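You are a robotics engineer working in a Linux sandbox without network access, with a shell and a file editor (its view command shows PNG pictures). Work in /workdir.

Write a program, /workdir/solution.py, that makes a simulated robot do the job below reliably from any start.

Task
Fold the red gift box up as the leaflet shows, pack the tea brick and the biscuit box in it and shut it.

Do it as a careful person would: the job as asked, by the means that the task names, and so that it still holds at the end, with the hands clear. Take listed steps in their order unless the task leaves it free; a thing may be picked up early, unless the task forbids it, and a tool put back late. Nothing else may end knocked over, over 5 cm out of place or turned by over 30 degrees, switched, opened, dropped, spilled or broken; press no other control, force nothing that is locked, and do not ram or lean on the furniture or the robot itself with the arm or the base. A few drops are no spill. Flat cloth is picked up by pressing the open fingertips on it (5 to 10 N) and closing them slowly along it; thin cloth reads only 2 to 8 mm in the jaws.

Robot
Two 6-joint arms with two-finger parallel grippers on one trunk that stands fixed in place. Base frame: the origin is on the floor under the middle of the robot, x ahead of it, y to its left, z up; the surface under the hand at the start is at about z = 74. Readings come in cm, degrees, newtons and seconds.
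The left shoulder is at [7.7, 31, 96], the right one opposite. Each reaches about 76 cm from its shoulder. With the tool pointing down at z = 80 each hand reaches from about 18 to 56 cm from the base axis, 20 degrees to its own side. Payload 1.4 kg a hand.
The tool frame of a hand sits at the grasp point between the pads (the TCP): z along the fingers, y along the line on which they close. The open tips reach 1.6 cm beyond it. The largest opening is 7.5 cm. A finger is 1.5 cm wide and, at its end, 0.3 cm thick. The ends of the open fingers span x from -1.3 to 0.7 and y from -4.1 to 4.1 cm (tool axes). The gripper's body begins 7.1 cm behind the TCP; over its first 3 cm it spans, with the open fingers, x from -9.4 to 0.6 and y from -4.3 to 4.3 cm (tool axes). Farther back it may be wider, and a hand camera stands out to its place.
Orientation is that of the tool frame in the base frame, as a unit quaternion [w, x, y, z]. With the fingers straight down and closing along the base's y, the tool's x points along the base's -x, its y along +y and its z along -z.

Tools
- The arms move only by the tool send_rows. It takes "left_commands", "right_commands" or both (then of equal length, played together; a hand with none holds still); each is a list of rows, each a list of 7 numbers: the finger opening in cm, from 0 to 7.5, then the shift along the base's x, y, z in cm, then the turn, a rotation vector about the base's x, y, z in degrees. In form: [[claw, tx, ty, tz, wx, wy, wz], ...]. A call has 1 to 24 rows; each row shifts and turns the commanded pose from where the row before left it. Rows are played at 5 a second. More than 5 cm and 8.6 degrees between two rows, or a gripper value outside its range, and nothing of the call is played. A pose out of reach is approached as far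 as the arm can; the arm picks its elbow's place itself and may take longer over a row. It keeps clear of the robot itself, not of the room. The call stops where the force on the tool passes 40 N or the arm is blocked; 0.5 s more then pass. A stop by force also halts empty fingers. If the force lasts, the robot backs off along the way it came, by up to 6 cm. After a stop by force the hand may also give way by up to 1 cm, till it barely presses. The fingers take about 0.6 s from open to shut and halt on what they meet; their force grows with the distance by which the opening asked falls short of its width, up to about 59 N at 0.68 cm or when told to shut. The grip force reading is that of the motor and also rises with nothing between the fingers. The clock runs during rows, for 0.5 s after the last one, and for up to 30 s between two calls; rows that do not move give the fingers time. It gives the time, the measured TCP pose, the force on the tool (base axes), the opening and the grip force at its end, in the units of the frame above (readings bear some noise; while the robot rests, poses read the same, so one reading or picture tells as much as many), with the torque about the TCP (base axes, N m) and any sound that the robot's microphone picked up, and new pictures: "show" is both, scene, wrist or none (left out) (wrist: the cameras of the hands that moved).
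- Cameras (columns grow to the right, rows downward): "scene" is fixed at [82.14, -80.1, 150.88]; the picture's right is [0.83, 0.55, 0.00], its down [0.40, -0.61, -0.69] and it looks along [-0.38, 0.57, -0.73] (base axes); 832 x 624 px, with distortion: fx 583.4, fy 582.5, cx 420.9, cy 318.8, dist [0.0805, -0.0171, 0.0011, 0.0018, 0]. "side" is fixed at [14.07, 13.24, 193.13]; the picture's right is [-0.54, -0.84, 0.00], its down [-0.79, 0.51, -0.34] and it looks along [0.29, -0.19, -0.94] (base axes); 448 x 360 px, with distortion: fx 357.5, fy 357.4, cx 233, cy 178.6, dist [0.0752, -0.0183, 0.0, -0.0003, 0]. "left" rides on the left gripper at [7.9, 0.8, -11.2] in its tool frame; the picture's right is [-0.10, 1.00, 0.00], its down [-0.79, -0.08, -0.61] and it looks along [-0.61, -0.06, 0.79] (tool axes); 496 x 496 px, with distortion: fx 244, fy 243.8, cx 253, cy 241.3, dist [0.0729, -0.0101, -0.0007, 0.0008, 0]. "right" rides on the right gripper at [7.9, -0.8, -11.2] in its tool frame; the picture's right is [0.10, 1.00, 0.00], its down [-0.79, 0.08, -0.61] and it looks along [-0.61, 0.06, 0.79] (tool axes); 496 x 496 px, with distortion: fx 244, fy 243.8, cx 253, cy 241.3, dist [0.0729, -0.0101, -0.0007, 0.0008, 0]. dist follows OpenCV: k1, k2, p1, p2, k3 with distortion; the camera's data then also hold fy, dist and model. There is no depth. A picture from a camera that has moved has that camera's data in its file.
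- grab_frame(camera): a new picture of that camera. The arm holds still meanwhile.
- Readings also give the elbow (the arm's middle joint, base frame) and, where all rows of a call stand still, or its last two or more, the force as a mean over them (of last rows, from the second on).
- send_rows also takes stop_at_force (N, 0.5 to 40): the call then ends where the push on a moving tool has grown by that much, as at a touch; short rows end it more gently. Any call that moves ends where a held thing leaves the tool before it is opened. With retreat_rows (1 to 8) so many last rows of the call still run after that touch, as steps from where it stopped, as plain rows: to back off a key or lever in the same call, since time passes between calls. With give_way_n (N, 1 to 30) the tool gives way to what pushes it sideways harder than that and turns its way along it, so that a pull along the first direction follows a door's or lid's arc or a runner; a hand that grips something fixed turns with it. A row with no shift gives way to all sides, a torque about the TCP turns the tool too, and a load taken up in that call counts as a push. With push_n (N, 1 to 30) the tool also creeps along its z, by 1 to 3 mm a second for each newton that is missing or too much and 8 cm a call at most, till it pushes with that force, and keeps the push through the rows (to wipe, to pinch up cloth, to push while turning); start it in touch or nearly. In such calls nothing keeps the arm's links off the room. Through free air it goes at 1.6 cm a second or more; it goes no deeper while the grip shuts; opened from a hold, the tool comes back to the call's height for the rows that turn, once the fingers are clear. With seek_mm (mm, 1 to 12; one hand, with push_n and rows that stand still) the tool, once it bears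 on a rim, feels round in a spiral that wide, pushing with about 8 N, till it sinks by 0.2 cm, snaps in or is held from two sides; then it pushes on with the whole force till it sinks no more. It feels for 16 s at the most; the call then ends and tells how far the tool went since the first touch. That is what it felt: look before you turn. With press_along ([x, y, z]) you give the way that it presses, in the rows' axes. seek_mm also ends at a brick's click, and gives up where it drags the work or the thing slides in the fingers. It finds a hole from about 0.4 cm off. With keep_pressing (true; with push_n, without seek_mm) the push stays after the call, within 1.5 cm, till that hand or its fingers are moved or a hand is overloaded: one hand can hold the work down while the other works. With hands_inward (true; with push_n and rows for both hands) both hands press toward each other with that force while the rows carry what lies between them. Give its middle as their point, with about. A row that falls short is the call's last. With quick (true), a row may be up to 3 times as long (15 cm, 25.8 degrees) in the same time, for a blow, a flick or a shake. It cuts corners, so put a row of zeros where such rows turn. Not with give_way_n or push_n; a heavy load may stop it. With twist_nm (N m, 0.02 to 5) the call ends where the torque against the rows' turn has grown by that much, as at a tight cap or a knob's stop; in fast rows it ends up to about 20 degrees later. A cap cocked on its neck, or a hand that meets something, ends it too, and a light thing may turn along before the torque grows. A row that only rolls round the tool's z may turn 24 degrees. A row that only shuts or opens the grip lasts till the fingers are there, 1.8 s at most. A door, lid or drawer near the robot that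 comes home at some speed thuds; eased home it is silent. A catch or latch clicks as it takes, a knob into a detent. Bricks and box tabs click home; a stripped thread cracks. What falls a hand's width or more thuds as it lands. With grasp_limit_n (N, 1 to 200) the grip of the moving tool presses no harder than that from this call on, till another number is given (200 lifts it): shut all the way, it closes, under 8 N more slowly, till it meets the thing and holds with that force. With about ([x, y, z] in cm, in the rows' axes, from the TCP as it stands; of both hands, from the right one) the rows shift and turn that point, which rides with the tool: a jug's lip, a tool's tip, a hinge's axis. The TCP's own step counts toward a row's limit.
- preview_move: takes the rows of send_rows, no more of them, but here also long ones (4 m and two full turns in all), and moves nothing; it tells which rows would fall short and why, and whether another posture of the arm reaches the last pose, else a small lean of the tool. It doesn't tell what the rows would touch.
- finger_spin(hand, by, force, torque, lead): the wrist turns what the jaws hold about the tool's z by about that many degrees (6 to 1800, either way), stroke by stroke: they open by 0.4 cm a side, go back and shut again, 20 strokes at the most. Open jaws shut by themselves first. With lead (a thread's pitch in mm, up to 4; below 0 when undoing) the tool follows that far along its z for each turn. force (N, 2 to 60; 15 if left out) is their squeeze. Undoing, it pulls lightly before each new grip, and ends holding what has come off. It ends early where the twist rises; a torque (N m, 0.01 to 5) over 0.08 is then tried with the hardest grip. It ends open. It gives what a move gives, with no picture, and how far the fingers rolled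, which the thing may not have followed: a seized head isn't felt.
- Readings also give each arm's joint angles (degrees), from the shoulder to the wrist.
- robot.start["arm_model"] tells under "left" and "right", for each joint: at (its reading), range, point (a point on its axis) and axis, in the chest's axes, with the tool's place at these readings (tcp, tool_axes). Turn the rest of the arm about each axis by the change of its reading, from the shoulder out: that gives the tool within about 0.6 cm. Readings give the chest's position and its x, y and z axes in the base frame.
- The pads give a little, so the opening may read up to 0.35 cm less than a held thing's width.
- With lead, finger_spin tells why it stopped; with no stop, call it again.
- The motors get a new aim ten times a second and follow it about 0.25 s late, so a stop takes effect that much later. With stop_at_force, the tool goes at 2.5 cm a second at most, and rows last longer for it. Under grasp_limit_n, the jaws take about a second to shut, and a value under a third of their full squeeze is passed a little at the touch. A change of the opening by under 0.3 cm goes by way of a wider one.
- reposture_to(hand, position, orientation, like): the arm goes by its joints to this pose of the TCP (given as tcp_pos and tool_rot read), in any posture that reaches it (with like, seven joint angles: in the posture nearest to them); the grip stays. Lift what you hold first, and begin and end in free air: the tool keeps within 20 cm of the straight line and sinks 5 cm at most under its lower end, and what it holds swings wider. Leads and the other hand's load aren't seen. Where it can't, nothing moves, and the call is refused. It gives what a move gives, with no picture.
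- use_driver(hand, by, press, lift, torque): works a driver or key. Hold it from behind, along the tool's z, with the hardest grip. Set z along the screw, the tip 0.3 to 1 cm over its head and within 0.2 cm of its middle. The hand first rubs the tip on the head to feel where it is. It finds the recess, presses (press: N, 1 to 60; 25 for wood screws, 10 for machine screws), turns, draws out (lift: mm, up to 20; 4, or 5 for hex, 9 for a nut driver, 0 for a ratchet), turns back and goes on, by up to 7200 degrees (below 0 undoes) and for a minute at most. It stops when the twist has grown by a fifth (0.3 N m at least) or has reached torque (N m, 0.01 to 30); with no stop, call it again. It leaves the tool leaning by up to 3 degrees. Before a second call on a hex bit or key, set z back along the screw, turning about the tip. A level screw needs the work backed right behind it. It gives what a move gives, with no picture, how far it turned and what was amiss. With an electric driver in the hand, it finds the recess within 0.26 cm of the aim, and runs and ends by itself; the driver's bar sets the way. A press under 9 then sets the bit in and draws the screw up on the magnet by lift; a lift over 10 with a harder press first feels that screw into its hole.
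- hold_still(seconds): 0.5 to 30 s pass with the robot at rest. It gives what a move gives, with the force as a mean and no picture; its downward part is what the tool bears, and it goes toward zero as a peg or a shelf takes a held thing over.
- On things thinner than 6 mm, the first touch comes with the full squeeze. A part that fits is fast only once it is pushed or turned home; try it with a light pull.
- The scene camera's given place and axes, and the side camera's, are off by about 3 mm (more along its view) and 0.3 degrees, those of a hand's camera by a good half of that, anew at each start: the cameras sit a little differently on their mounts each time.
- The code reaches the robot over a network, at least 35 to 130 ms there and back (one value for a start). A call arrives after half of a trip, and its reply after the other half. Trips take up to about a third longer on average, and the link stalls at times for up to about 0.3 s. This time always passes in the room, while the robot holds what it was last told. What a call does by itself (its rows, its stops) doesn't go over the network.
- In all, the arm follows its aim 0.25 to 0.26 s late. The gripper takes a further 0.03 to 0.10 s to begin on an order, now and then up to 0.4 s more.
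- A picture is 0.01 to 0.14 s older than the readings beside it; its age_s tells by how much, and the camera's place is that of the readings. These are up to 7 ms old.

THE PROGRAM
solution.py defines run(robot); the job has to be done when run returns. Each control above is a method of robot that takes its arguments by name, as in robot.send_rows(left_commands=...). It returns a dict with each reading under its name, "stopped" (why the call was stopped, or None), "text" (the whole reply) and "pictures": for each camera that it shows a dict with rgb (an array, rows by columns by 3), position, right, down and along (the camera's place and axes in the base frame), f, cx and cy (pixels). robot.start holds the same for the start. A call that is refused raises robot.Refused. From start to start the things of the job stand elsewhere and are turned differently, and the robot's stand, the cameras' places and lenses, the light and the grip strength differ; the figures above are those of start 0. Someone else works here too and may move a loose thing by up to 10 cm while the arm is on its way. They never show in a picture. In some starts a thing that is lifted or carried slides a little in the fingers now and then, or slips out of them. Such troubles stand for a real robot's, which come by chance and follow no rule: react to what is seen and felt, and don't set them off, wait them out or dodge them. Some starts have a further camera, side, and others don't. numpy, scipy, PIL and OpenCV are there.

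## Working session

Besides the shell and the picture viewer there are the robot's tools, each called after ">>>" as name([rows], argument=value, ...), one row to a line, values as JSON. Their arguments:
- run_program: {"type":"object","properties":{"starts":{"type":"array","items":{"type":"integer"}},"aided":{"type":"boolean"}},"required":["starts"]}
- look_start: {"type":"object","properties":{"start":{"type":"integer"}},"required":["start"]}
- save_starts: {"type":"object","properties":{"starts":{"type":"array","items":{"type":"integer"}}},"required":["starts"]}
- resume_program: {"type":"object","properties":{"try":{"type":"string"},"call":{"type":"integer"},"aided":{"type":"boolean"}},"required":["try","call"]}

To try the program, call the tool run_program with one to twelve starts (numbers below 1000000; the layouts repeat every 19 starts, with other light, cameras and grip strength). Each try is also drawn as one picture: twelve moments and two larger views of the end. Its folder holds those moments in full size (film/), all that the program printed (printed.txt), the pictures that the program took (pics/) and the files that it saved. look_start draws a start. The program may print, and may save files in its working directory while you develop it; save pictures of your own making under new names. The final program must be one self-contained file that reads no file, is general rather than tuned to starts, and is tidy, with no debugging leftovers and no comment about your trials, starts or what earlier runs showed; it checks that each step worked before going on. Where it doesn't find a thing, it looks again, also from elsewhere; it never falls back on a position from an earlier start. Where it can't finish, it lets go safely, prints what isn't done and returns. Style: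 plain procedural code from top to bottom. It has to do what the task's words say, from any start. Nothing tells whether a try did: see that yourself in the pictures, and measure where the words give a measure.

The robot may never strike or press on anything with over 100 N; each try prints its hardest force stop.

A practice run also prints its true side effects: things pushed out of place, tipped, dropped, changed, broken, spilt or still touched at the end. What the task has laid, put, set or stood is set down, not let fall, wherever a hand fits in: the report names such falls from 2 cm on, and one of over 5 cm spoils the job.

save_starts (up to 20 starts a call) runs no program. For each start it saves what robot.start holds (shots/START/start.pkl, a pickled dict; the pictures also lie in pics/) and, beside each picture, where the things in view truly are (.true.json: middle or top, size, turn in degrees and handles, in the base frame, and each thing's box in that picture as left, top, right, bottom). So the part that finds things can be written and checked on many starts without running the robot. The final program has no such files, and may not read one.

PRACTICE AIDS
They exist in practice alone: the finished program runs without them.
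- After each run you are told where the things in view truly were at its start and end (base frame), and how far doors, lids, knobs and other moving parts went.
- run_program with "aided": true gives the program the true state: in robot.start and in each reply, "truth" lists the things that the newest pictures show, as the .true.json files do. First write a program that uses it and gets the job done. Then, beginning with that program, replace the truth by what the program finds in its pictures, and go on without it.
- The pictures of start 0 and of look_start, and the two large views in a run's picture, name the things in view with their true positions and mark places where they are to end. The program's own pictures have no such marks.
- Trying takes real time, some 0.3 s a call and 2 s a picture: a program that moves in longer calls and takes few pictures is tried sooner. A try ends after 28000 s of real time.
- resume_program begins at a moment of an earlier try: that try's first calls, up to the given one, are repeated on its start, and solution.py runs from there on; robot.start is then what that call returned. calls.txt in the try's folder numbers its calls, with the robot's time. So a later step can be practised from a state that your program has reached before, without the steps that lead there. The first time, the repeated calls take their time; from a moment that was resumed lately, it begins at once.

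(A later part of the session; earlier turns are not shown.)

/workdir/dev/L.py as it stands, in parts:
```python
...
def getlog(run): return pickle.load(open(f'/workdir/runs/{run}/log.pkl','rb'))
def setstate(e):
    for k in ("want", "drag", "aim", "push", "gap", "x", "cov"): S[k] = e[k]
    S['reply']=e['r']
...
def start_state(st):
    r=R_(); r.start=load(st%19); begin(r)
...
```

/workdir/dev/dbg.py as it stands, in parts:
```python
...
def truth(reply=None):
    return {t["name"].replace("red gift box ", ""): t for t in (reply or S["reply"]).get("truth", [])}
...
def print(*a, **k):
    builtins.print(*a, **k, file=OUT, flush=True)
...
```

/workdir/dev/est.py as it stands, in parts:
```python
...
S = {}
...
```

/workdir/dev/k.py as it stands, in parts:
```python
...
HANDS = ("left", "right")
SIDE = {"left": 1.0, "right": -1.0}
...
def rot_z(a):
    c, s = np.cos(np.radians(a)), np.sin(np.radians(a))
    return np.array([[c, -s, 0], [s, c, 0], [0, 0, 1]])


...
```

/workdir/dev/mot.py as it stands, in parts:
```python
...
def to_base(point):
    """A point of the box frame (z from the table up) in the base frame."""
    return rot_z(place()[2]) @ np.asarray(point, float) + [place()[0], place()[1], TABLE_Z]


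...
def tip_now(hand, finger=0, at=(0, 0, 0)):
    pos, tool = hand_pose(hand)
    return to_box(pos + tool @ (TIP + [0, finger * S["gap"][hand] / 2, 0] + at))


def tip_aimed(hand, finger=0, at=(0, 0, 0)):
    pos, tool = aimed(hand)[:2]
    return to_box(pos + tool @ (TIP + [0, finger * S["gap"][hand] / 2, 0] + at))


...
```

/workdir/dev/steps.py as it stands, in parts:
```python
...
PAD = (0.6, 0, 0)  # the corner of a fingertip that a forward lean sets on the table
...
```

```bash
cd /workdir; cat runs/061_start38/log.txt | cut -c1-200 | sed -n 1,230p
```

```text
   round blank 80.5 35.0 -2.5 -28.0  
#1 look 0.99 [ 35.5  -2.  -28.1] ([35.6, -2.2], -28.0, 0) 
 #1 l [-13.3  31.4  24.7] [ 0.1  0.  -0.1] [0. 0. 0.] F [-2. -1. -2.] g0.01 
 #2 l [-13.3  31.4  24.7] [0.3 0.1 0.3] [0. 0. 0.] F [-0.  0. -2.] g0.01 
#3 look 0.98 [ 35.6  -2.  -28.2] ([35.6, -2.2], -28.0, 0) 
   shares 98.9 97.3  
#4 look 0.98 [ 35.6  -2.  -28.2] ([35.6, -2.2], -28.0, 0) 
   shares 98.9 96.9  
#5 look 0.96 [ 35.6  -2.  -28.2] ([35.6, -2.2], -28.0, 0) 
   shares 98.2 93.1  
#6 look 0.97 [ 35.6  -2.  -28.2] ([35.6, -2.2], -28.0, 0) 
   shares 98.9 95.6  
#8 look 0.97 [ 35.7  -2.  -28.2] ([35.6, -2.2], -28.0, 0) 
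   shares 98.5 95.3  
#9 look 0.98 [ 35.6  -2.  -28.2] ([35.6, -2.2], -28.0, 0) 
   shares 96.8 99.0  
#10 look 0.87 [ 35.6  -2.  -28.2] ([35.6, -2.2], -28.0, 0) 
   shares 96.0 71.1  
#11 look 0.97 [ 35.6  -2.  -28.2] ([35.6, -2.2], -28.0, 0) 
   shares 96.8 96.5  
   round tea brick 82.4 66.5 19.0 -10.0  
#14 tea brick 0.83 [ 66.1  18.6 -10.7] [-0.2  0.3  0.3]
 #16 l [17.2 32.5  0.9] [ 0.  -0.2 -0.1] [0. 0. 0.] F [-1. -0.  1.] g7.46 
 #18 l [17.2 32.5  2.4] [-0.4 -0.3 -1.5] [0. 0. 0.] F [-1.  1. -4.] g5.12 
   round biscuit box 94.8 54.0 -39.0 -80.0  
#25 biscuit box 0.79 [ 54.2 -39.  -82.1] [-0.2  0.  -0.1]
 #27 r [ 33.8 -23.8   0.9] [-0.1  0.   0.1] [0. 0. 0.] F [-0.  0.  2.] g7.51 
 #29 r [ 33.8 -23.8   2.4] [-0.7 -0.4 -0.8] [0. 0. 0.] F [-0. -1. -4.] g4.59 
== pry sides #34 t=79
   ends 8.3 15.0 13.0 12.0  
#35 look 0.91 [ 35.6  -2.  -28.2] ([35.6, -2.2], -28.0, 0) 
   shares 98.2 84.7 86.8  
#42 look 0.00 [38.3 11.   0. ] ([30.1, -3.6], -18.0, 0) 
   shares 0.0 0.0 0.0  
   round blank 75.7 30.0 -4.0 -16.0  
#43 look 1.00 [ 30.1  -3.4 -17.7] ([30.1, -3.6], -18.0, 0) 
   ends 8.3 15.0 15.0 14.0  
#44 look 0.94 [ 30.1  -3.4 -17.7] ([30.1, -3.6], -18.0, 0) 
   shares 98.3 85.5 94.9  
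#51 look 0.01 [38.2 11.2  0.3] ([26.1, -5.4], -11.0, 0) 
   shares 0.0 2.3 2.1  
   round blank 66.4 26.0 -5.0 -12.0  
#52 look 0.99 [ 26.1  -5.2 -10.9] ([26.1, -5.4], -11.0, 0) 
   ends 8.3 15.0 15.0 14.0  
#53 look 0.92 [ 26.1  -5.2 -10.9] ([26.1, -5.4], -11.0, 0) 
   shares 98.8 84.4 89.3  
#60 look 0.93 [39.6 11.5 -1.6] ([39.6, 11.2], -2.0, 0) 
   shares 94.4 89.1 95.0  
   ends 8.3 15.0 2.0 1.0  
#61 look 0.92 [39.6 11.5 -1.6] ([39.6, 11.2], -2.0, 0) 
   shares 96.6 84.9 93.2  
#67 look 0.95 [38.1 11.  -0.1] ([38.1, 10.7], 0.0, 0) 
   shares 98.0 89.7 95.5  
   pry 8.0 9.0 Ri=1 Li=1 Rt=2 Lt=2 Ro=3 Lo=3 
   pry 16.6 17.7 Li=5 Ri=6 Lt=6 Rt=6 Lo=3 Ro=3 
   pry 24.5 26.5 Li=12 Ri=12 Lt=12 Rt=12 
   pry 32.8 33.4 Li=17 Ri=18 Lt=16 Rt=16 
   pry 41.9 42.4 Li=26 Ri=26 Lt=16 Rt=16 
   pry 48.3 49.4 Li=33 Ri=34 Lt=16 Rt=16 
#80 look 0.92 [38.3 11.1 -0.3] ([38.3, 10.8], 0.0, 0) Lt 3/3 Li 12/12 Rt 3/3 Ri 12/13
== pry ears #80 t=173
   pry 4.5 2.4 RBe=1 LBe=4 Rt=3 Lt=3 Li=12 Ri=13 
   pry 18.4 18.5 LBe=18 RBe=17 Lt=3 Rt=3 Li=12 Ri=13 
   pry 27.2 26.0 RBe=25 LBe=27 Rt=3 Lt=3 Ri=13 Li=12 
   pry 34.3 34.2 LBe=34 RBe=33 Rt=3 Lt=3 Ri=13 Li=12 
#91 look 0.92 [38.4 11.3 -1.5] ([38.4, 11.0], -2.0, 0) LBe 13/14 Lt 3/3 Li 12/12 RBe 12/12 Rt 3/3 Ri 12/13
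== crease_back_ear left #91 t=189
   doubt left back ear 92.0 0.0 -4.1 -6.9 -8.8 -13.8 -22.8 -30.9 -38.4 -41.8 Ri=13 Li=12 Rt=3 Lt=3 LBe=90 RBe=12 
#102 look 0.94 [38.4 11.3 -1.5] ([38.4, 11.0], -2.0, 0) LBe 94/90 Lt 3/3 Li 12/12 RBe 12/12 Rt 3/3 Ri 12/13
== crease_back_ear right #102 t=209
   doubt right back ear 92.0 0.0 -1.7 -3.7 -4.6 -8.9 -21.9 -38.2 -50.9 -59.4 Ri=13 Li=12 Rt=3 Lt=3 RBe=92 LBe=90 
#113 look 0.93 [38.4 11.3 -1.5] ([38.4, 11.0], -2.0, 0) LBe 94/90 Lt 3/3 Li 13/12 RBe 94/92 Rt 3/3 Ri 12/13
== loosen_front left #113 t=232
   eased grip_ear 1013 left [ 11.  77.  14. 101.  89.  12.] 3.0
   pinch back ear 18.0 LBe=90 Lt=3 Li=12 Rt=3 
   tipped LBe=84 F=38 RFe=1 B=17 Lt=3 Li=12 Ro=5 Rt=3 39
   eased step_back 947 left [11. 67. 32. 92. 89. 12.] 2.1
   doubt front 26.0 0.0 -74.3 -124.7 Ri=13 Li=12 Rt=3 Lt=3 RFe=1 RBe=92 LBe=89 F=17 2
#127 look 0.85 [38.8 11.2 -1.1] ([38.8, 11.0], -1.0, 2) F 22/17 LBe 94/89 Lt 3/3 Li 13/12 RBe 94/92 Rt 3/3 Ri 12/13
== crease_front_wall left #127 t=263
 #134 l [-8.2  5.2  2.5] [-0.4  0.1 -0.2] [0. 0. 0.] F [-3. -0.  2.] g7.44 F=16 RBe=92 B=2 Rt=3 RFe=1 Lt=3 Ri=13 LBe=89
 #135 l [-7.7  5.3  4. ] [-0.3 -0.1 -0.2] [ 2. -0.  0.] F [-2. -1. -5.] g7.45 F=30 RBe=92 B=2 Rt=3 RFe=1 Lt=3 Ri=13 LBe=89
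 #136 l [-6.7  5.3  5.1] [-0.5 -0.1 -0.2] [3. 0. 2.] F [-2. -3. -5.] g7.47 F=40 RBe=92 B=2 Rt=3 RFe=1 Lt=3 Ri=13 LBe=89 Li=12
 #137 l [-5.5  5.2  5.8] [-0.3 -0.  -0.1] [5. 0. 1.] F [-6.  2. -0.] g7.47 F=56 RBe=92 B=2 Rt=3 RFe=1 Lt=3 Ri=13 LBe=89 Li=12
 #138 l [-4.   5.1  6.1] [ 0.1 -0.   0.3] [ 6.  0. -1.] F [-8.  2.  3.] g7.47 RBe=92 F=73 B=2 RFe=1 Rt=3 Lt=3 Ri=13 LBe=89 Li=12
 #139 l [-2.6  5.   6. ] [ 1.  -0.   0.2] [ 7. -1. -4.] F [-6.  1.  1.] g7.47 RBe=92 F=96 B=2 RFe=1 Rt=3 LBe=89 Lt=3 Ri=13 Li=12
 #140 l [-1.2  4.9  5.7] [ 0.4 -0.1  0. ] [ 6. -0. -3.] F [-7.  1.  2.] g7.47 RBe=92 F=106 B=2 RFe=1 Rt=3 LBe=89 Lt=3 Ri=13 Li=12
 #141 l [0.1 4.8 5.2] [ 0.3 -0.   0. ] [ 4.  0. -3.] F [-7.  1.  4.] g7.46 RBe=92 F=120 B=2 RFe=1 LBe=89 Rt=3 Lt=3 Ri=13 Li=12
 #142 l [1.2 4.8 4.4] [ 0.3  0.  -0.1] [ 4.  0. -5.] F [-7. -1.  5.] g7.46 RBe=92 F=135 LFe=-1 RFe=-1 B=2 LBe=89 Rt=3 Lt=3 Ri=13 Li=12
 #143 l [2.  4.8 3.4] [-0.2  0.1  0.5] [ 4.  1. -8.] F [-5.  0. 12.] g7.46 F=140 RBe=92 LFe=-10 LBe=89 RFe=-10 B=2 Rt=3 Lt=3 Ri=13 Li=12
 #144 l [2.  4.8 3.4] [-0.   0.1  0.2] [  5.  -0. -11.] F [-7.  2. 14.] g7.46 F=144 RBe=92 LBe=89 LFe=-19 RFe=-19 B=2 Rt=3 Lt=3 Ri=13 Li=12
   doubt front 86.6 0.0 -66.0 -180.7 -305.5 -421.2 -513.9 -579.2 -612.3 -619.0 Ri=13 LFe=-13 Li=12 RFe=-13 Rt=3 Lt=3 RBe=92 LBe=89 F=87 2
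#148 look 0.86 [39.  11.3 -1.4] ([38.8, 11.1], -2.0, 2) F 87/87 LFe -11/-13 LBe 94/89 Lt 3/3 Li 13/12 RFe -11/-13 RBe 94/92 Rt 3/3 Ri 13/13
== crease_front_ear left #148 t=300
   pinch left front ear 18.0 LFe=22 Rt=3 RFe=-13 Ri=13 Lt=3 Li=12 RBe=92 F=91 LBe=89 B=2 
   pinch left front ear 19.0 LFe=153 Rt=3 F=91 RFe=-13 Ri=13 RBe=92 Lt=3 LBe=89 B=2 Li=12 
   doubt left front ear 88.2 0.0 0.0 0.0 0.0 0.0 0.0 0.0 0.0 6.6 Ri=13 Li=12 RFe=-13 Rt=3 Lt=3 LFe=90 LBe=89 RBe=92 F=88 2
#161 look 0.91 [38.6 11.6 -0.1] ([38.4, 11.3], 0.0, 2) F 87/88 LFe 88/90 LBe 93/89 Lt 3/3 Li 13/12 RFe -11/-13 RBe 94/92 Rt 3/3 Ri 13/13
== crease_front_ear right #161 t=345
   pinch right front ear 17.0 RFe=23 Lt=3 LFe=90 Li=12 Rt=3 Ri=13 LBe=89 F=91 RBe=92 B=2 
   pinch right front ear 17.0 RFe=153 Lt=3 LFe=90 Li=12 F=92 LBe=89 Rt=3 RBe=92 B=2 Ri=13 
   doubt right front ear 88.2 0.0 0.0 0.0 0.0 0.0 0.0 0.0 0.0 7.7 Ri=13 Li=12 Rt=3 RFe=90 Lt=3 LFe=90 RBe=92 LBe=89 F=88 1
#174 look 0.93 [38.1 11.4 -1.6] ([38.0, 11.1], -2.0, 1) F 86/88 LFe 88/90 LBe 93/89 Lt 3/3 Li 14/12 RFe 88/90 RBe 94/92 Rt 3/3 Ri 13/13
== crease_back_wall left #174 t=389
   pinch back ear 21.0 LBe=90 RFe=90 F=88 B=2 RBe=92 Rt=3 Lt=3 LFe=90 
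 #182 l [8.2 9.3 3.9] [-0.1  0.1 -0.4] [-2.  0.  0.] F [ 6. -1. -1.] g0.21 LBe=90 RFe=90 F=88 RBe=92 B=21 Rt=3 LFe=90 Lt=3
 #183 l [6.9 9.3 4.5] [-0.1  0.1 -0.4] [-3. -0. -0.] F [ 5.  0. -1.] g0.21 LBe=90 RFe=90 F=88 RBe=92 LFe=90 B=39 Lt=3 Rt=3 Li=12
 #184 l [5.5 9.3 4.6] [-0.3  0.3 -0.4] [-3. -0. -0.] F [ 4.  1. -1.] g0.21 LBe=89 RFe=90 F=88 LFe=90 RBe=92 Lt=3 B=58 Rt=3 Li=12
   free LBe=90 RFe=90 F=88 RBe=92 B=26 LFe=90 Rt=3 Lt=3 
   eased grip_ear 1014 left [ 11.  84.  14. 102.  88.  12.] 4.3
   eased grip_ear 1015 left [11. 77. 27. 94. 88. 12.] 2.1
   eased grip_ear 1015 left [ 11.  84.  14. 102.  88.  12.] 4.3
   pinch back ear 21.0 LBe=90 RFe=90 F=88 RBe=91 B=26 Rt=3 LFe=90 Lt=3 
 #190 l [6.7 9.5 4.5] [ 0.8 -0.1  1. ] [-2.  0. -2.] F [ 5. -1.  6.] g0.21 LBe=89 RFe=90 F=88 RBe=91 LFe=90 B=44 Rt=3 Lt=3
 #191 l [5.3 9.3 4.5] [-0.3  0.3  0.3] [-2. -0. -6.] F [ 4. -0.  8.] g0.21 LBe=89 RFe=90 F=88 RBe=91 LFe=90 B=59 Lt=3 Rt=3
 #192 l [4.1 9.3 4.2] [-0.5  0.3  0.3] [ 0. -1. -9.] F [-5.  0. 18.] g0.21 LBe=89 RFe=90 RBe=91 LFe=90 F=88 Lt=3 B=76 Rt=3 Li=12
 #193 l [3.  9.3 3.5] [0.1 0.1 0.2] [  5.  -2. -14.] F [-8.  1. 20.] g0.23 LBe=91 RFe=90 LFe=90 RBe=91 F=88 Lt=3 B=92 Rt=3 Li=12
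   free LBe=90 RFe=90 F=88 RBe=91 LFe=90 B=46 Rt=3 Lt=3 
   doubt back 46.0 0.0 -104.1 -211.5 -294.7 -384.4 Ri=13 Li=12 LFe=90 Rt=3 RFe=90 Lt=3 RBe=91 LBe=90 
#198 look 0.91 [38.3 11.5 -2.7] ([38.2, 11.3], -3.0, 0) F 86/? B 46/? LFe 88/90 LBe 93/90 Lt 3/3 Li 14/12 RFe 88/90 RBe 94/91 Rt 3/3 Ri 13/13
== bend_side right #198 t=438
 #207 r [-1.3 -7.9  8.9] [-0.1  0.6 -0. ] [ 0.  4. -5.] F [-1. -4.  4.] g0.01 Ri=35 Rt=24 LFe=90 F=88 RFe=90 Ro=90 LBe=90 RBe=96 B=46 Lt=3 Li=12
 #208 r [-1.2 -6.4  9. ] [-0.1 -0.7 -0.4] [-0.  1. -3.] F [-2. -5.  4.] g0.01 Ri=38 Rt=25 LFe=90 F=87 RFe=99 Ro=91 LBe=90 RBe=97 B=46 Lt=3 Li=12
   doubt right outer 50.0 0.0 -2.3 -47.7 -139.3 -254.5 Ri=19 Rt=12 Li=12 Ro=50 RFe=92 Lt=3 LFe=90 RBe=92 LBe=90 
#212 look 0.88 [38.3 11.5 -2.7] ([38.2, 11.3], -3.0, 0) F 86/? B 46/? LFe 88/90 LBe 93/90 Lt 3/3 Li 14/12 RFe 88/92 RBe 94/92 Ro 50/50 Rt 14/12 Ri 15/19
== roll right #212 t=465
   pinch back ear 20.0 B=46 Ri=19 Rt=12 Ro=50 
 #216 l [5.2 9.3 4.5] [-0.1  0.1  0. ] [-2. -0. -3.] F [ 5. -1.  4.] g0.20 B=60 Ri=19 Rt=12 Ro=50
 #217 l [4.1 9.3 4.2] [-0.1  0.  -0. ] [-0. -0. -4.] F [0. 1. 6.] g0.20 B=75 Ri=19 Rt=12
 #218 l [3.2 9.3 3.6] [ 0.1  0.1 -0.1] [ 1. -0. -5.] F [-1.  0.  7.] g0.20 B=89 Ri=19 Rt=12
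#219 look 0.71 [38.6 11.5 -2.6] ([38.5, 11.2], -3.0, 0) F 86/87 B 91/90 LFe 88/90 LBe 93/90 Lt 3/3 Li 14/12 RFe 88/? RBe 94/? Ro 50/? Rt 14/12 Ri 16/19
 #222 r [-0.4 -8.   3.5] [-0.1  0.2  0. ] [ 0.  1. -2.] F [-2. -4.  2.] g3.92 Ri=40 Rt=97 Ro=90 B=90
 #224 r [-0.6 -8.3  1.7] [0.2 0.1 0.1] [-0.  1. -2.] F [-0. -0.  3.] g3.15 Ri=57 Ro=90 Rt=99 B=90
 #227 r [-0.4 -9.5  1.4] [0.1 0.3 0.4] [ 0.  0. -2.] F [-1.  3.  2.] g0.88 Ro=90 Ri=110 Rt=70 B=90
 #228 r [-0.4 -9.5  1.4] [-0.1  0.3  0.2] [  0.   0. -13.] F [ 0.  1. 15.] g0.88 Ro=90 Ri=109 Rt=71 B=90
   ! heard click, click
 #229 r [-0.2 -9.7  1.4] [-0.3 -0.  -0.5] [ 0.  0. -3.] F [-1. -1.  1.] g1.27 Ro=90 Ri=99 Rt=82 B=90
 #232 r [-0.4 -9.5  7.1] [-0.8 -0.6 -0.6] [  0.   0. -14.] F [-2. -1. 17.] g0.01 Rt=82 Ri=98 Ro=90 B=90
#239 look 0.86 [38.7 11.7 -2.6] ([38.6, 11.5], -3.0, 0) F 86/87 B 90/89 LFe 88/90 LBe 93/? Lt 3/? Li 14/12 RFe 87/90 RBe 94/90 Ro 90/90 Rt 90/82 Ri 90/98
== roll left #239 t=516
 #244 l [-1.2 11.3  7.3] [-0.3 -0.6 -0.5] [-0. -4. -5.] F [3. 2. 4.] g7.50 Lt=33 Lo=90 Li=31
 #246 l [-0.4  8.   3.5] [-0.3 -0.  -0.2] [ 0. -1. -2.] F [-2.  1.  2.] g4.06 Li=41 Lo=90 Lt=99 B=89
 #248 l [-0.5  8.3  1.7] [-0.   0.  -0.1] [ 0. -1. -2.] F [-0. -0.  3.] g3.19 Li=58 Lo=90 Lt=99 B=89
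 #250 l [-0.4  9.5  1.4] [-0.  -0.   0.1] [ 0.  0. -2.] F [-1. -0.  8.] g0.85 Lo=90 Li=103 Lt=77
 #251 l [-0.4  9.5  1.4] [-0.1 -0.1 -0. ] [  0.   0. -13.] F [-2. -0. 20.] g0.85 Lo=90 Li=103 Lt=77
   ! heard click, click
 #252 l [-0.4  9.6  1.4] [-0.5 -0.  -0.4] [ 0.  0. -3.] F [ 0. -0.  2.] g1.27 Lo=90 Li=98 Lt=81
 #255 l [-0.4  9.5  7.1] [-0.7 -0.1 -0.3] [  0.   0. -14.] F [-4.  1. 22.] g0.00 Lt=90 Li=90 Lo=90
#259 look 0.90 [38.8 11.7 -2.9] ([38.6, 11.5], -3.0, 0) F 86/? B 89/? LFe 88/90 LBe 93/90 Lo 91/90 Lt 90/90 Li 90/90 RFe 87/90 RBe 94/90 Ro 90/90 Rt 90/82 Ri 90/97
== pack tea brick #259 t=556
#260 tea brick 0.91 [46.  47.5 -0.3] [0.  0.5 0.7]
 #262 l [ 5.4 36.1  0.9] [-0.3 -0.1 -0.4] [0. 0. 0.] F [0. 1. 1.] g7.48 F=87
 #264 l [ 5.4 36.1  2.4] [-0.9 -0.3 -0.9] [0. 0. 0.] F [-0. -0. -4.] g5.13 
#266 look 0.87 [38.8 11.7 -2.7] ([38.6, 11.5], -3.0, 0) F 86/87 B 89/88 LFe 88/90 LBe 93/90 Lo 90/90 Lt 90/90 Li 90/90 RFe 87/? RBe 94/? Ro 90/? Rt 90/82 Ri 90/97
   in hand 0.5 0.1 0.2 -0.2 64.7 F=87 B=88 
 #268 l [0.3 2.8 4.9] [-0.7  0.2 -0.7] [0. 0. 0.] F [1. 1. 1.] g5.13 F=87 B=88
 #270 l [0.3 3.  1.1] [-0.4  0.2 -0.3] [ 0.  0. -2.] F [-2.  1.  5.] g5.13 F=87 B=88
#273 look 0.91 [38.8 11.7 -2.8] ([38.6, 11.5], -3.0, 0) F 86/? B 89/? LFe 88/90 LBe 93/90 Lo 90/90 Lt 90/90 Li 90/90 RFe 87/90 RBe 94/90 Ro 90/90 Rt 90/82 Ri 90/97
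tea brick (array([0.16, 3.03, 1.3 ]), -3.0, 0)
== pack biscuit box #273 t=582
#274 biscuit box 0.80 [ 44.9 -42.7  -0. ] [ 0.   0.1 -0. ]
 #276 r [  8.8 -54.    0.9] [-0.4  0.  -0.3] [0. 0. 0.] F [-0. -0.  2.] g7.49 F=87 B=88
 #278 r [  8.8 -54.    2.4] [-0.5 -0.  -0.5] [0. 0. 0.] F [-0. -0. -3.] g4.59 F=87 B=88
#280 look 0.86 [38.8 11.7 -2.9] ([38.6, 11.5], -3.0, 0) F 86/87 B 89/88 LFe 88/? LBe 93/? Lo 91/? Lt 90/90 Li 90/90 RFe 87/90 RBe 94/90 Ro 90/90 Rt 90/82 Ri 90/97
   in hand 0.7 0.0 -0.1 -0.1 79.4 F=87 B=88 
 #282 r [-0.3 -3.4  5.1] [-0.2 -0.3 -0.3] [0. 0. 0.] F [-0.  1. -0.] g4.59 F=87 B=88
 #284 r [-0.3 -3.4  1.3] [-0.4 -0.7 -0.5] [ 0.  0. -2.] F [-2. -3.  4.] g4.59 F=87 B=88
#287 look 0.77 [38.8 11.7 -2.9] ([38.6, 11.4], -3.0, 0) F 86/? B 89/? LFe 88/90 LBe 93/90 Lo 91/90 Lt 90/90 Li 90/90 RFe 87/90 RBe 94/90 Ro 90/90 Rt 90/82 Ri 90/97
biscuit box (array([-0.47, -4.25,  1.2 ]), 177.0, 0)
== crease_wing left #287 t=609
   pinch front wall 26.0 F=88 B=88 
   pinch left wing 22.0 Lw=4 F=88 
 #299 l [ 5.5  5.5 13. ] [-0.   0.2 -0.3] [ 0. -2.  0.] F [ 2.  4. -1.] g2.34 Lw=147 F=88
 #300 l [ 6.   5.5 13. ] [ 0.1  0.1 -0.3] [0. 0. 0.] F [-2. -0. -0.] g0.59 Lw=172 F=88 lid=1
   pinch left wing 59.0 Lw=172 F=88 lid=1 
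 #302 l [ 4.9 13.4 13. ] [-0.1 -0.1 -0.3] [0. 0. 0.] F [-0. -1.  1.] g7.52 F=88 Lw=98 B=88
   doubt left wing 99.0 0.0 -4.9 -8.8 -10.4 -9.9 -13.6 -27.8 -40.4 -51.4 -57.6 Lw=98 
#305 look 0.89 [38.6 10.8  1.3] ([38.4, 10.6], 1.0, 0) F 86/? B 87/? LFe 88/90 LBe 93/90 Lo 91/90 Lt 90/90 Li 90/90 Lw 101/98 RFe 87/90 RBe 94/90 Ro 90/90 Rt 90/83 Ri 90/96
== crease_wing right #305 t=648
   pinch front wall 24.0 F=88 Lw=98 B=88 
   pinch right wing 21.0 Rw=5 F=89 Lw=98 
 #316 r [ 5.6 -5.5 13. ] [ 0.1 -0.5 -0.2] [0. 2. 0.] F [-2. -4.  0.] g2.38 Rw=145 F=89
 #317 r [ 6.  -5.4 13. ] [ 0.1 -0.5 -0.1] [0. 0. 0.] F [-2. -2.  1.] g0.56 Rw=172 F=89 lid=3
   pinch right wing 56.0 Rw=172 F=89 lid=3 
 #319 r [  5.  -13.5  13. ] [-0.  -0.2 -0.3] [0. 0. 0.] F [ 4.  1. -1.] g7.48 F=89 Rw=98 Lw=98
   doubt right wing 99.0 0.0 -0.1 0.0 0.3 0.3 -4.7 -28.2 -53.3 -72.2 -84.4 Lw=98 Rw=98 
#322 look 0.77 [38.9 10.9  0.6] ([38.7, 10.7], 0.0, 0) F 86/? B 88/? LFe 87/90 LBe 93/90 Lo 91/90 Lt 90/90 Li 90/89 Lw 102/98 RFe 87/90 RBe 94/90 Ro 90/90 Rt 90/83 Ri 90/96 Rw 99/98
== crease_tuck right #322 t=687
   pinch front wall 26.0 F=89 Lw=98 B=88 Rw=98 
   pinch tuck flap 22.0 F=89 Rw=98 lid=2 Lw=98 B=88 
 #332 r [ 5.9 -3.  17.9] [-0.1 -0.4  0. ] [0. 0. 0.] F [-6. -7.  5.] g0.20 tuck=96 F=89 Rw=98 lid=-2 Lw=98 B=84
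   doubt tuck 52.0 0.0 1.1 -4.7 -7.1 -8.9 -9.7 Lw=98 Rw=98 
#338 look 0.66 [39.2 11.   0.1] ([39.0, 10.8], 0.0, 0) F 86/? B 87/? lid -3/? tuck 52/? LFe 87/90 LBe 93/90 Lo 91/90 Lt 90/91 Li 90/89 Lw 102/98 RFe 86/90 RBe 94/90 Ro 91/90 Rt 90/83 Ri 90/96 Rw 99/98
== shut_lid left #338 t=718
   eased shut_lid 1402 left [ 22.  46.  33.  94.  67. -63.] 2.7
 #341 l [ 4.1 -1.5 18.1] [-0.   0.1 -0.2] [ 0.  0. -4.] F [ 6. -2.  5.] g4.61 tuck=93 B=84 lid=11 Rw=98 Lw=98 F=89
 #342 l [ 2.  -1.5 16.6] [ 0.4  0.2 -0.1] [ 1.  0. -5.] F [ 2. -1.  4.] g3.81 tuck=105 lid=19 B=84 Rw=98 Lw=98 F=89
 #343 l [ 0.1 -1.5 14.8] [ 0.9  0.2 -0.2] [ 3. -0. -5.] F [ 2. -1.  4.] g3.95 tuck=115 lid=30 B=84 Rw=98 Lw=98 F=89
 #344 l [-1.4 -1.5 12.8] [0.8 0.2 0.4] [ 5.  0. -5.] F [ 1. -1.  5.] g3.97 tuck=115 lid=43 B=84 Rw=98 Lw=98 F=89
 #345 l [-2.2 -1.5 11.4] [0.7 0.3 0.3] [ 6. -0. -5.] F [-2. -0.  4.] g3.98 tuck=115 lid=54 B=84 Rw=98 F=89 Lw=98
 #346 l [-2.8 -1.5  9.9] [0.7 0.3 0.5] [ 6.  0. -4.] F [-3. -0.  3.] g4.02 tuck=115 lid=62 B=84 Rw=98 F=89 Lw=98
 #347 l [-2.8 -1.5  8.4] [0.8 0.2 0.5] [ 6. -0. -2.] F [-3. -1.  3.] g4.50 tuck=115 lid=70 B=84 F=89 Rw=98 Lw=97
 #349 l [-4.4 -1.7  8.3] [-0.1  0.4 -0.5] [-1.  0. -4.] F [-2.  1.  2.] g4.39 tuck=92 lid=84 F=89 B=85 Rw=98 Lw=97
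 #350 l [-5.3 -1.6  8.4] [ 0.3  0.3 -0.5] [-1. -0. -4.] F [-1. -0.  2.] g6.07 tuck=89 lid=89 F=89 B=85 Rw=98 Lw=97
 #351 l [-5.3 -1.6  7.5] [ 0.3  0.3 -0.5] [-0.  0. -7.] F [-4.  1.  5.] g6.02 lid=98 tuck=81 F=89 B=85 Rw=98 Lw=97
 #353 l [-4.8 -1.6 10.1] [ 0.5 -0.1  0.3] [0. 0. 0.] F [ 0. -1. -1.] g6.07 lid=98 tuck=81 F=89 Rw=98 B=85 Lw=97
   doubt lid 92.7 0.0 -24.9 -67.1 -109.5 -134.0 -179.1 -217.6 -252.2 -268.6 Lw=97 Rw=98 
#355 look 0.75 [38.7 11.2 -3.8] ([38.5, 11.0], -4.0, 0) F 87/? B 87/? lid 93/? tuck 90/? LFe 87/90 LBe 93/90 Lo 91/90 Lt 90/91 Li 90/89 Lw 102/97 RFe 86/90 RBe 93/90 Ro 91/90 Rt 90/83 Ri 90/96 Rw 99/9
```

```bash
cd /workdir; cat /tmp/t.py; for r in 38 39 40 41 42 43 44 45 46 47; do echo "--- $r"; awk '/== pry sides/{f=1} /   pry /{if(f) exit} f' runs/061_start$r/log.txt | grep -v shares | cut -c1-110; done
```

```text
exec(open('/workdir/dev/L.py').read())
run,a,b,h=sys.argv[1],int(sys.argv[2]),int(sys.argv[3]),sys.argv[4]; keys=sys.argv[5].split(',')
start_state(int(run.split('start')[1])); L=getlog(run)
for i in range(a,b+1):
    setstate(L[i-1]); T=truth(); bx=T.get('red gift box'); r=S['reply']
    print(i,np.round(tip_aimed(h),1),np.round(tip_now(h)-tip_aimed(h),1),'P',np.round(rot_z(-place()[2])@S['push'][h]),'F',np.round(rot_z(-place()[2])@r[h+'_ft_force']),'g%.1f/%.2f/%.0f'%(S['gap'][h],r[h+'_finger_gap'],r[h+'_grip_force']),' '.join('%s=%.0f'%(SHORT[k],t['now']) for k,t in sorted(T.items()) if k in SHORT and SHORT[k] in keys),bx and (*bx['centre'],bx['yaw']+90,bx.get('tilt')))
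--- 38
== pry sides #34 t=79
   ends 8.3 15.0 13.0 12.0  
#35 look 0.91 [ 35.6  -2.  -28.2] ([35.6, -2.2], -28.0, 0) 
#42 look 0.00 [38.3 11.   0. ] ([30.1, -3.6], -18.0, 0) 
   round blank 75.7 30.0 -4.0 -16.0  
#43 look 1.00 [ 30.1  -3.4 -17.7] ([30.1, -3.6], -18.0, 0) 
   ends 8.3 15.0 15.0 14.0  
#44 look 0.94 [ 30.1  -3.4 -17.7] ([30.1, -3.6], -18.0, 0) 
#51 look 0.01 [38.2 11.2  0.3] ([26.1, -5.4], -11.0, 0) 
   round blank 66.4 26.0 -5.0 -12.0  
#52 look 0.99 [ 26.1  -5.2 -10.9] ([26.1, -5.4], -11.0, 0) 
   ends 8.3 15.0 15.0 14.0  
#53 look 0.92 [ 26.1  -5.2 -10.9] ([26.1, -5.4], -11.0, 0) 
#60 look 0.93 [39.6 11.5 -1.6] ([39.6, 11.2], -2.0, 0) 
   ends 8.3 15.0 2.0 1.0  
#61 look 0.92 [39.6 11.5 -1.6] ([39.6, 11.2], -2.0, 0) 
#67 look 0.95 [38.1 11.  -0.1] ([38.1, 10.7], 0.0, 0) 
--- 39
== pry sides #35 t=76
   ends 8.3 15.0 7.0 6.0  
#36 look 0.89 [42.6  9.4 26.8] ([42.6, 9.1], 27.0, 0) 
#42 look 0.07 [37.8 11.9  1.9] ([36.0, 11.5], 15.0, 0) 
   round blank 95.9 36.0 11.5 16.0  
#43 look 0.98 [35.9 11.8 15. ] ([36.0, 11.5], 15.0, 0) 
   ends 8.3 15.0 5.0 4.0  
#44 look 0.86 [36.  11.8 15. ] ([36.0, 11.5], 15.0, 0) 
#50 look 0.89 [39.6 11.3 -2.7] ([39.7, 11.0], -3.0, 0) 
   ends 8.3 15.0 2.0 1.0 LBe=1 
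#51 look 0.93 [39.6 11.3 -2.7] ([39.7, 11.0], -3.0, 0) 
#57 look 0.95 [38.6 11.   0.5] ([38.7, 10.6], 0.0, 0) 
--- 40
== pry sides #42 t=88
   ends 8.3 15.0 15.0 14.0  
#43 look 0.93 [29.  -1.9 -8.4] ([28.6, -1.9], -8.0, 0) 
#50 look 0.95 [39.3 10.6  1.4] ([38.9, 10.6], 2.0, 0) 
   ends 8.3 15.0 2.0 1.0 LBe=1 
#51 look 0.94 [39.3 10.6  1.5] ([38.9, 10.6], 2.0, 0) 
#57 look 0.96 [38.2 11.7 -0.8] ([37.8, 11.7], -1.0, 0) 
--- 41
== pry sides #34 t=77
   ends 8.3 15.0 18.0 17.0  
#35 look 0.84 [ 35.  -15.3  32.3] ([35.1, -14.7], 32.0, 0) 
#42 look 0.95 [39.4 11.2 -1.5] ([39.6, 11.7], -2.0, 0) 
   ends 8.3 15.0 2.0 1.0 LBe=1 
#43 look 0.94 [39.4 11.2 -1.5] ([39.6, 11.7], -2.0, 0) 
#49 look 0.97 [38.3 11.6 -1.2] ([38.5, 12.1], -1.0, 0) 
--- 42
== pry sides #34 t=77
   ends 8.3 15.0 14.0 13.0  
#35 look 0.87 [ 38.4 -10.8  -1.6] ([38.5, -10.7], -2.0, 0) 
#42 look 0.90 [39.5 11.1 -1.7] ([39.5, 11.0], -2.0, 0) 
   ends 8.3 15.0 2.0 1.0  
#43 look 0.90 [39.5 11.1 -1.7] ([39.5, 11.0], -2.0, 0) 
#49 look 0.95 [38.2 11.6 -1.3] ([38.3, 11.6], -1.0, 0) 
--- 43
== pry sides #43 t=92
   ends 8.3 15.0 15.0 14.0  
#44 look 0.90 [ 38.1  -9.7 -28.6] ([37.8, -9.0], -29.0, 0) 
#51 look 0.01 [38.  11.1 -1. ] ([32.3, -10.7], -23.0, 0) 
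   round blank 83.9 33.0 -11.0 -24.0  
#52 look 0.99 [ 32.6 -11.4 -22.6] ([32.3, -10.7], -23.0, 0) 
   ends 8.3 15.0 17.0 16.0  
#53 look 0.92 [ 32.6 -11.4 -22.6] ([32.3, -10.7], -23.0, 0) 
#60 look 0.94 [39.1 11.2 -3.5] ([38.9, 11.8], -4.0, 0) 
   ends 8.3 15.0 2.0 1.0 LBe=1 
#61 look 0.93 [39.1 11.2 -3.5] ([38.9, 11.8], -4.0, 0) 
#67 look 0.97 [38.4 11.5 -0.7] ([38.1, 12.0], -1.0, 0) 
--- 44
== pry sides #34 t=77
   ends 8.3 15.0 11.0 10.0  
#35 look 0.90 [40.8 -1.3 33.9] ([40.3, -1.6], 34.0, 0) 
#41 look 0.94 [38.9 11.2 -0.7] ([38.4, 10.9], -1.0, 0) 
--- 45
== pry sides #34 t=79
   ends 8.3 15.0 10.0 9.0  
#35 look 0.88 [33.9  6.7 22.3] ([34.2, 6.2], 22.0, 0) 
#41 look 0.93 [39.3 11.2 -2.1] ([39.6, 10.7], -2.0, 0) 
   ends 8.3 15.0 2.0 1.0  
#42 look 0.92 [39.3 11.2 -2.1] ([39.6, 10.7], -2.0, 0) 
#48 look 0.96 [37.8 12.2 -2.3] ([38.2, 11.6], -2.0, 0) 
   ends 8.3 15.0 2.0 1.0 LBe=1 
#49 look 0.92 [37.8 12.2 -2.3] ([38.2, 11.6], -2.0, 0) 
#55 look 0.96 [38.6 10.4  1.2] ([38.9, 9.9], 1.0, 0) 
--- 46
== pry sides #34 t=80
   ends 8.3 15.0 7.0 6.0  
#35 look 0.91 [ 42.9   3.6 -11.6] ([43.5, 3.4], -12.0, 0) 
#41 look 0.96 [38.5 11.7 -0.1] ([39.1, 11.4], 0.0, 0) 
--- 47
== pry sides #34 t=77
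   ends 8.3 15.0 11.0 10.0  
#35 look 0.89 [ 32.7  10.6 -39.1] ([32.7, 11.3], -39.0, 0) 
#41 look 0.95 [39.2 11.4 -2.3] ([39.3, 12.1], -2.0, 0) 
   ends 8.3 15.0 2.0 1.0  
#42 look 0.94 [39.2 11.4 -2.3] ([39.3, 12.1], -2.0, 0) 
#48 look 0.97 [38.1 11.6  0.3] ([38.2, 12.3], 1.0, 0) 
```

```bash
cd /workdir; cat > /tmp/s1.py <<'E'
exec(open('/workdir/dev/L.py').read())
run,a,b=sys.argv[1],int(sys.argv[2]),int(sys.argv[3])
start_state(int(run.split('start')[1])); L=getlog(run)
for i in range(a,b+1):
    setstate(L[i-1]); T=truth(); bx=T.get('red gift box'); r=S['reply']
    out=[]
    for h in HANDS:
        s=int(SIDE[h]); now=to_base(tip_now(h,s,PAD)); aim=to_base(tip_aimed(h,s,PAD))
        rel=rot_z(-(bx['yaw']+90))@(now-[*bx['centre'][:2],74]) if bx else None
        out.append('%s %s d%s rel%s F%s'%(h[0],np.round(now-[0,0,74],1),np.round(now-aim,1),np.round(rel,1) if bx else '',np.round(r[h+'_ft_force'])))
    print(i,*out,bx and (*bx['centre'][:2],bx['yaw']+90),r['stopped'])
E
python3 /tmp/s1.py 061_start38 36 42;  python3 /tmp/s1.py 061_start38 45 51; python3 /tmp/s1.py 061_start43 45 51; python3 /tmp/s1.py 061_start39 37 42; python3 /tmp/s1.py 061_start41 36 42
```

```text
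36 l [50.6  8.4  1. ] d[0.1 0.1 0. ] rel[ 8.3 16.4  1. ] F[0. 1. 1.] r [ 35.  -20.1   0.9] d[-0.3  0.1 -0.1] rel[  7.9 -16.1   0.9] F[-0.  0.  2.] (35.6, -2.2, -28.0) None
37 l [50.3  8.6 -0.3] d[-0.3  0.3 -0.3] rel[ 7.9 16.5 -0.3] F[-2.  1.  5.] r [ 34.6 -20.3  -0.2] d[-0.7 -0.2 -0.2] rel[  7.6 -16.5  -0.2] F[-2. -1.  6.] (35.6, -2.2, -28.0) None
38 l [48.3  5.  -0.2] d[-1.6 -2.3 -0.2] rel[ 7.9 15.  -0.2] F[-1.  1.  1.] r [ 37.5 -17.1   0.4] d[1.7 2.1 0.4] rel[ 9.1 -9.5  0.4] F[-1. -0.  2.] (34.2, -4.3, -29.0) None
39 l [40.5 23.3 -0.3] d[-6.1 -2.5 -0.3] rel[ 2.  28.5 -0.3] F[ 4. -2.  1.] r [40.7  0.2  1.1] d[-5.7  4.   1.1] rel[9.  6.5 1.1] F[-3. -1.  1.] (30.2, -3.4, -17.0) None
40 l [48.2 23.   0.3] d[ 1.6 -2.7  0.3] rel[ 9.5 30.5  0.3] F[-1. -0.  0.] r [47.9 -0.3  0.6] d[1.5 3.4 0.6] rel[16.1  8.1  0.6] F[-5. -2.  0.] (30.2, -3.4, -17.0) None
41 l [46.7 28.1  0.3] d[ 0.1 -0.3  0. ] rel[ 6.  35.3  0.3] F[ 1. -1. -1.] r [46.5 -6.2  0.2] d[-0.1  0.3 -0.4] rel[16.4  2.6  0.2] F[ 5.  3. -1.] (30.1, -3.6, -18.0) None
42 l [46.8 28.3  8.4] d[ 0.1 -0.2  0.1] rel[ 6.  35.4  8.4] F[ 0. -0. -1.] r [46.4 -6.3  8.6] d[-0.2  0.2  0. ] rel[16.3  2.5  8.6] F[ 0.  1. -1.] (30.1, -3.6, -18.0) None
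45 l [42.9  9.5  1. ] d[-0.  0. -0.] rel[ 8.1 16.4  1. ] F[ 0. -0.  2.] r [ 32.9 -21.3   0.9] d[-0.2  0.1 -0.1] rel[  8.1 -15.9   0.9] F[-0. -0.  1.] (30.1, -3.6, -18.0) None
46 l [42.6  9.7 -0.3] d[-0.3  0.3 -0.3] rel[ 7.8 16.5 -0.3] F[-2.  0.  4.] r [ 32.5 -21.4  -0.2] d[-0.6 -0.1 -0.2] rel[  7.8 -16.2  -0.2] F[-3. -2.  6.] (30.1, -3.6, -18.0) None
47 l [41.6  6.5 -0.2] d[-0.9 -1.8 -0.2] rel[ 7.9 14.9 -0.2] F[0. 1. 0.] r [ 34.3 -18.5   0.2] d[0.8 1.8 0.2] rel[  8.6 -11.1   0.2] F[-1. -1.  0.] (29.5, -5.2, -18.0) None
48 l [34.2 23.6 -0.3] d[-12.4  -2.2  -0.3] rel[ 2.4 29.9 -0.3] F[ 2. -1. -1.] r [35.6  0.1  1.2] d[-10.9   3.8   1.2] rel[8.2 7.  1.2] F[-2. -2.  0.] (26.2, -5.3, -11.0) None
49 l [48.1 22.8  0.3] d[ 1.5 -2.9  0.3] rel[16.1 31.8  0.3] F[-2. -0.  0.] r [48.  -0.4  0.6] d[1.5 3.4 0.6] rel[20.4  9.   0.6] F[-3. -0.  0.] (26.2, -5.3, -11.0) None
50 l [47.1 28.3  0.5] d[ 0.4 -0.2  0.2] rel[14.2 37.1  0.5] F[ 2. -0. -0.] r [46.5 -6.1  0.2] d[-0.1  0.3 -0.3] rel[20.2  3.2  0.2] F[4. 2. 0.] (26.1, -5.4, -11.0) None
51 l [46.7 28.3  8.3] d[ 0.1 -0.1  0. ] rel[13.8 37.   8.3] F[ 3.  0. -1.] r [46.3 -6.4  8.3] d[-0.3  0.1 -0.2] rel[20.   2.9  8.3] F[-0.  0. -1.] (26.1, -5.4, -11.0) None
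45 l [53.3  0.3  0.9] d[ 0.2 -0.2 -0.1] rel[ 9.1 15.6  0.9] F[ 0. -0.  0.] r [ 37.2 -27.9   0.9] d[-0.4 -0.1 -0.1] rel[  8.7 -16.9   0.9] F[-0. -1.  0.] (37.8, -9.0, -29.0) None
46 l [53.   0.5 -0.2] d[-0.1  0.  -0.2] rel[ 8.6 15.7 -0.2] F[-4.  3.  7.] r [ 36.9 -28.   -0.1] d[-0.7 -0.1 -0.1] rel[  8.4 -17.1  -0.1] F[-2. -1.  7.] (37.8, -9.0, -29.0) None
47 l [52.1 -1.  -0.1] d[-0.4 -0.4 -0.1] rel[ 8.9 14.  -0.1] F[-3.  8.  6.] r [ 39.2 -25.4   0.3] d[1.  1.5 0.3] rel[  8.9 -13.7   0.3] F[-2. -1.  2.] (37.7, -9.1, -28.0) None
48 l [45.5 13.9 -0. ] d[ -1.  -11.8  -0. ] rel[ 3.3 26.6 -0. ] F[ 4. -3.  2.] r [41.6 -7.5  0.9] d[-4.8 -3.8  0.9] rel[7.4 5.1 0.9] F[-1. -2.  1.] (32.9, -9.7, -21.0) None
49 l [47.5 22.3 -0. ] d[ 0.9 -3.5 -0. ] rel[ 2.1 35.1 -0. ] F[-2. -0.  1.] r [47.9 -0.6  0.5] d[1.4 3.1 0.6] rel[10.7 13.8  0.5] F[-6. -3. -0.] (32.9, -9.7, -21.0) None
50 l [47.1 28.   0. ] d[ 0.5 -0.5 -0.3] rel[-1.5 41.4  0. ] F[ 0.  0. -1.] r [46.6 -6.1  0.4] d[ 0.   0.4 -0.1] rel[11.4  9.8  0.4] F[-3. -0. -1.] (32.3, -10.7, -23.0) None
51 l [46.9 28.   8. ] d[ 0.3 -0.5 -0.3] rel[-1.7 41.3  8. ] F[ 2. -0. -1.] r [46.3 -6.4  8.3] d[-0.3  0.1 -0.2] rel[11.2  9.4  8.3] F[-1. -0. -1.] (32.3, -10.7, -23.0) None
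37 l [42.5 27.5  0.8] d[-0.2 -0.  -0.2] rel[ 8.3 16.5  0.8] F[-0.  1.  1.] r [57.2 -1.2  1. ] d[-0.1  0.1  0. ] rel[  8.3 -15.8   1. ] F[-4. -2.  1.] (42.6, 9.1, 27.0) None
38 l [42.  27.6 -0.4] d[-0.7  0.1 -0.4] rel[ 7.9 16.8 -0.4] F[-1.  0.  6.] r [56.8 -1.4 -0.1] d[-0.5 -0.2 -0.1] rel[  7.9 -15.8  -0.1] F[0. 0. 7.] (42.6, 9.1, 27.0) None
39 l [43.9 24.6 -0. ] d[ 0.6 -1.8 -0. ] rel[ 7.9 14.3 -0. ] F[-5.  1.  1.] r [56.5 -0.8 -0. ] d[-0.4 -0.3 -0. ] rel[  8.2 -14.1  -0. ] F[ 5. -4.  7.] (43.0, 8.3, 26.0) None
40 l [47.9 22.7  0.1] d[ 1.3 -3.3  0.1] rel[14.3  7.7  0.1] F[-2. -1. -0.] r [45.9 -0.6 -0.1] d[-0.6  3.2 -0. ] rel[  6.3 -14.2  -0.1] F[4. 2. 1.] (36.1, 11.5, 15.0) None
41 l [46.5 28.1  0.2] d[-0.1 -0.2 -0.1] rel[14.4 13.3  0.2] F[-2. -0. -2.] r [46.9 -5.9 -0. ] d[ 0.3  0.6 -0.3] rel[  6.  -19.6  -0. ] F[ 4.  1. -1.] (36.0, 11.5, 15.0) None
42 l [46.5 28.1  8.2] d[-0.  -0.1 -0.1] rel[14.5 13.3  8.2] F[-0. -0. -1.] r [46.5 -6.3  8.1] d[-0.1  0.1 -0.2] rel[  5.5 -19.9   8.1] F[-0. -1. -1.] (36.0, 11.5, 15.0) None
36 l [33.1  2.8  0.8] d[-0.3  0.  -0.2] rel[ 7.6 16.   0.8] F[1. 0. 2.] r [ 50.5 -24.5   0.9] d[-0.1  0.  -0.1] rel[  7.9 -16.4   0.9] F[ 1. -0.  1.] (35.1, -14.7, 32.0) None
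37 l [32.7  3.3 -0.3] d[-0.6  0.5 -0.3] rel[ 7.5 16.5 -0.3] F[-1.  1.  6.] r [ 50.2 -24.5  -0.2] d[-0.4 -0.  -0.2] rel[  7.6 -16.3  -0.2] F[-0.  0.  4.] (35.1, -14.7, 32.0) None
38 l [34.1  1.4 -0.2] d[ 0.1 -0.4 -0.2] rel[ 7.7 14.3 -0.2] F[-3.  5.  3.] r [ 49.6 -23.3  -0.1] d[-0.4  0.4 -0.1] rel[  7.7 -14.9  -0.1] F[ 5. -4.  3.] (35.2, -14.8, 32.0) None
39 l [35.5 16.  -0.2] d[-11.1  -9.8  -0.2] rel[ 7.6 14.2 -0.2] F[-4.  3.  2.] r [ 42.7 -12.   -0.1] d[-3.8 -8.2 -0.1] rel[  7.9 -14.6  -0.1] F[ 4. -5.  1.] (31.5, 0.3, 14.0) None
40 l [47.9 25.3 -0.2] d[ 1.3 -0.4 -0.2] rel[ 7.8 14.1 -0.2] F[-4.  4.  1.] r [46.4 -3.5 -0.1] d[-0.1  0.2 -0.1] rel[  7.9 -14.8  -0.1] F[-5. -6. -0.] (39.3, 11.7, -3.0) None
41 l [46.5 28.3  0.1] d[-0.1 -0.1 -0.2] rel[ 6.4 16.9  0.1] F[ 0. -0. -2.] r [46.7 -6.4 -0. ] d[ 0.1  0.1 -0.3] rel[  7.7 -17.9  -0. ] F[ 5.  2. -2.] (39.6, 11.7, -2.0) None
42 l [46.5 28.4  8.1] d[-0.2 -0.  -0.2] rel[ 6.3 16.9  8.1] F[ 0. -1. -1.] r [46.6 -6.5  7.8] d[-0.  -0.1 -0.5] rel[  7.7 -18.    7.8] F[ 0.  0. -1.] (39.6, 11.7, -2.0) None
```

```bash
cd /workdir; grep -n -i "slipped\|left the tool\|missed\|thud" runs/06[0-2]_start*/log.txt | cut -c1-220; ls runs | tail -30; ls runs/061_start40; cat runs/061_start40/printed.txt | tail -20
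```

```text
runs/060_start22/log.txt:23:tea brick: the fingers missed the tea brick
runs/060_start23/log.txt:27:biscuit box: the fingers missed the biscuit box
runs/061_start40/log.txt:25:tea brick: the fingers missed the tea brick
runs/061_start43/log.txt:25:tea brick: stopped in row 8 (left hand): the held thing left the tool; the commanded pose is now the measured one
runs/062_start22/log.txt:27:biscuit box: the fingers missed the biscuit box
053_start11
054_start11
055_start11
056_start11
057_start11
058_start11
059_start12
059_start5
059_start6
059_start9
060_start21
060_start22
060_start23
060_start27
060_start32
060_start36
061_start38
061_start39
061_start40
061_start41
061_start42
061_start43
061_start44
061_start45
061_start46
061_start47
062_start22
062_start40
062_start42
062_start44
calls.txt
film
film.png
log.pkl
log.txt
pics
printed.txt
solution.py
TROUBLE #299 the right outer does not stay folded
```

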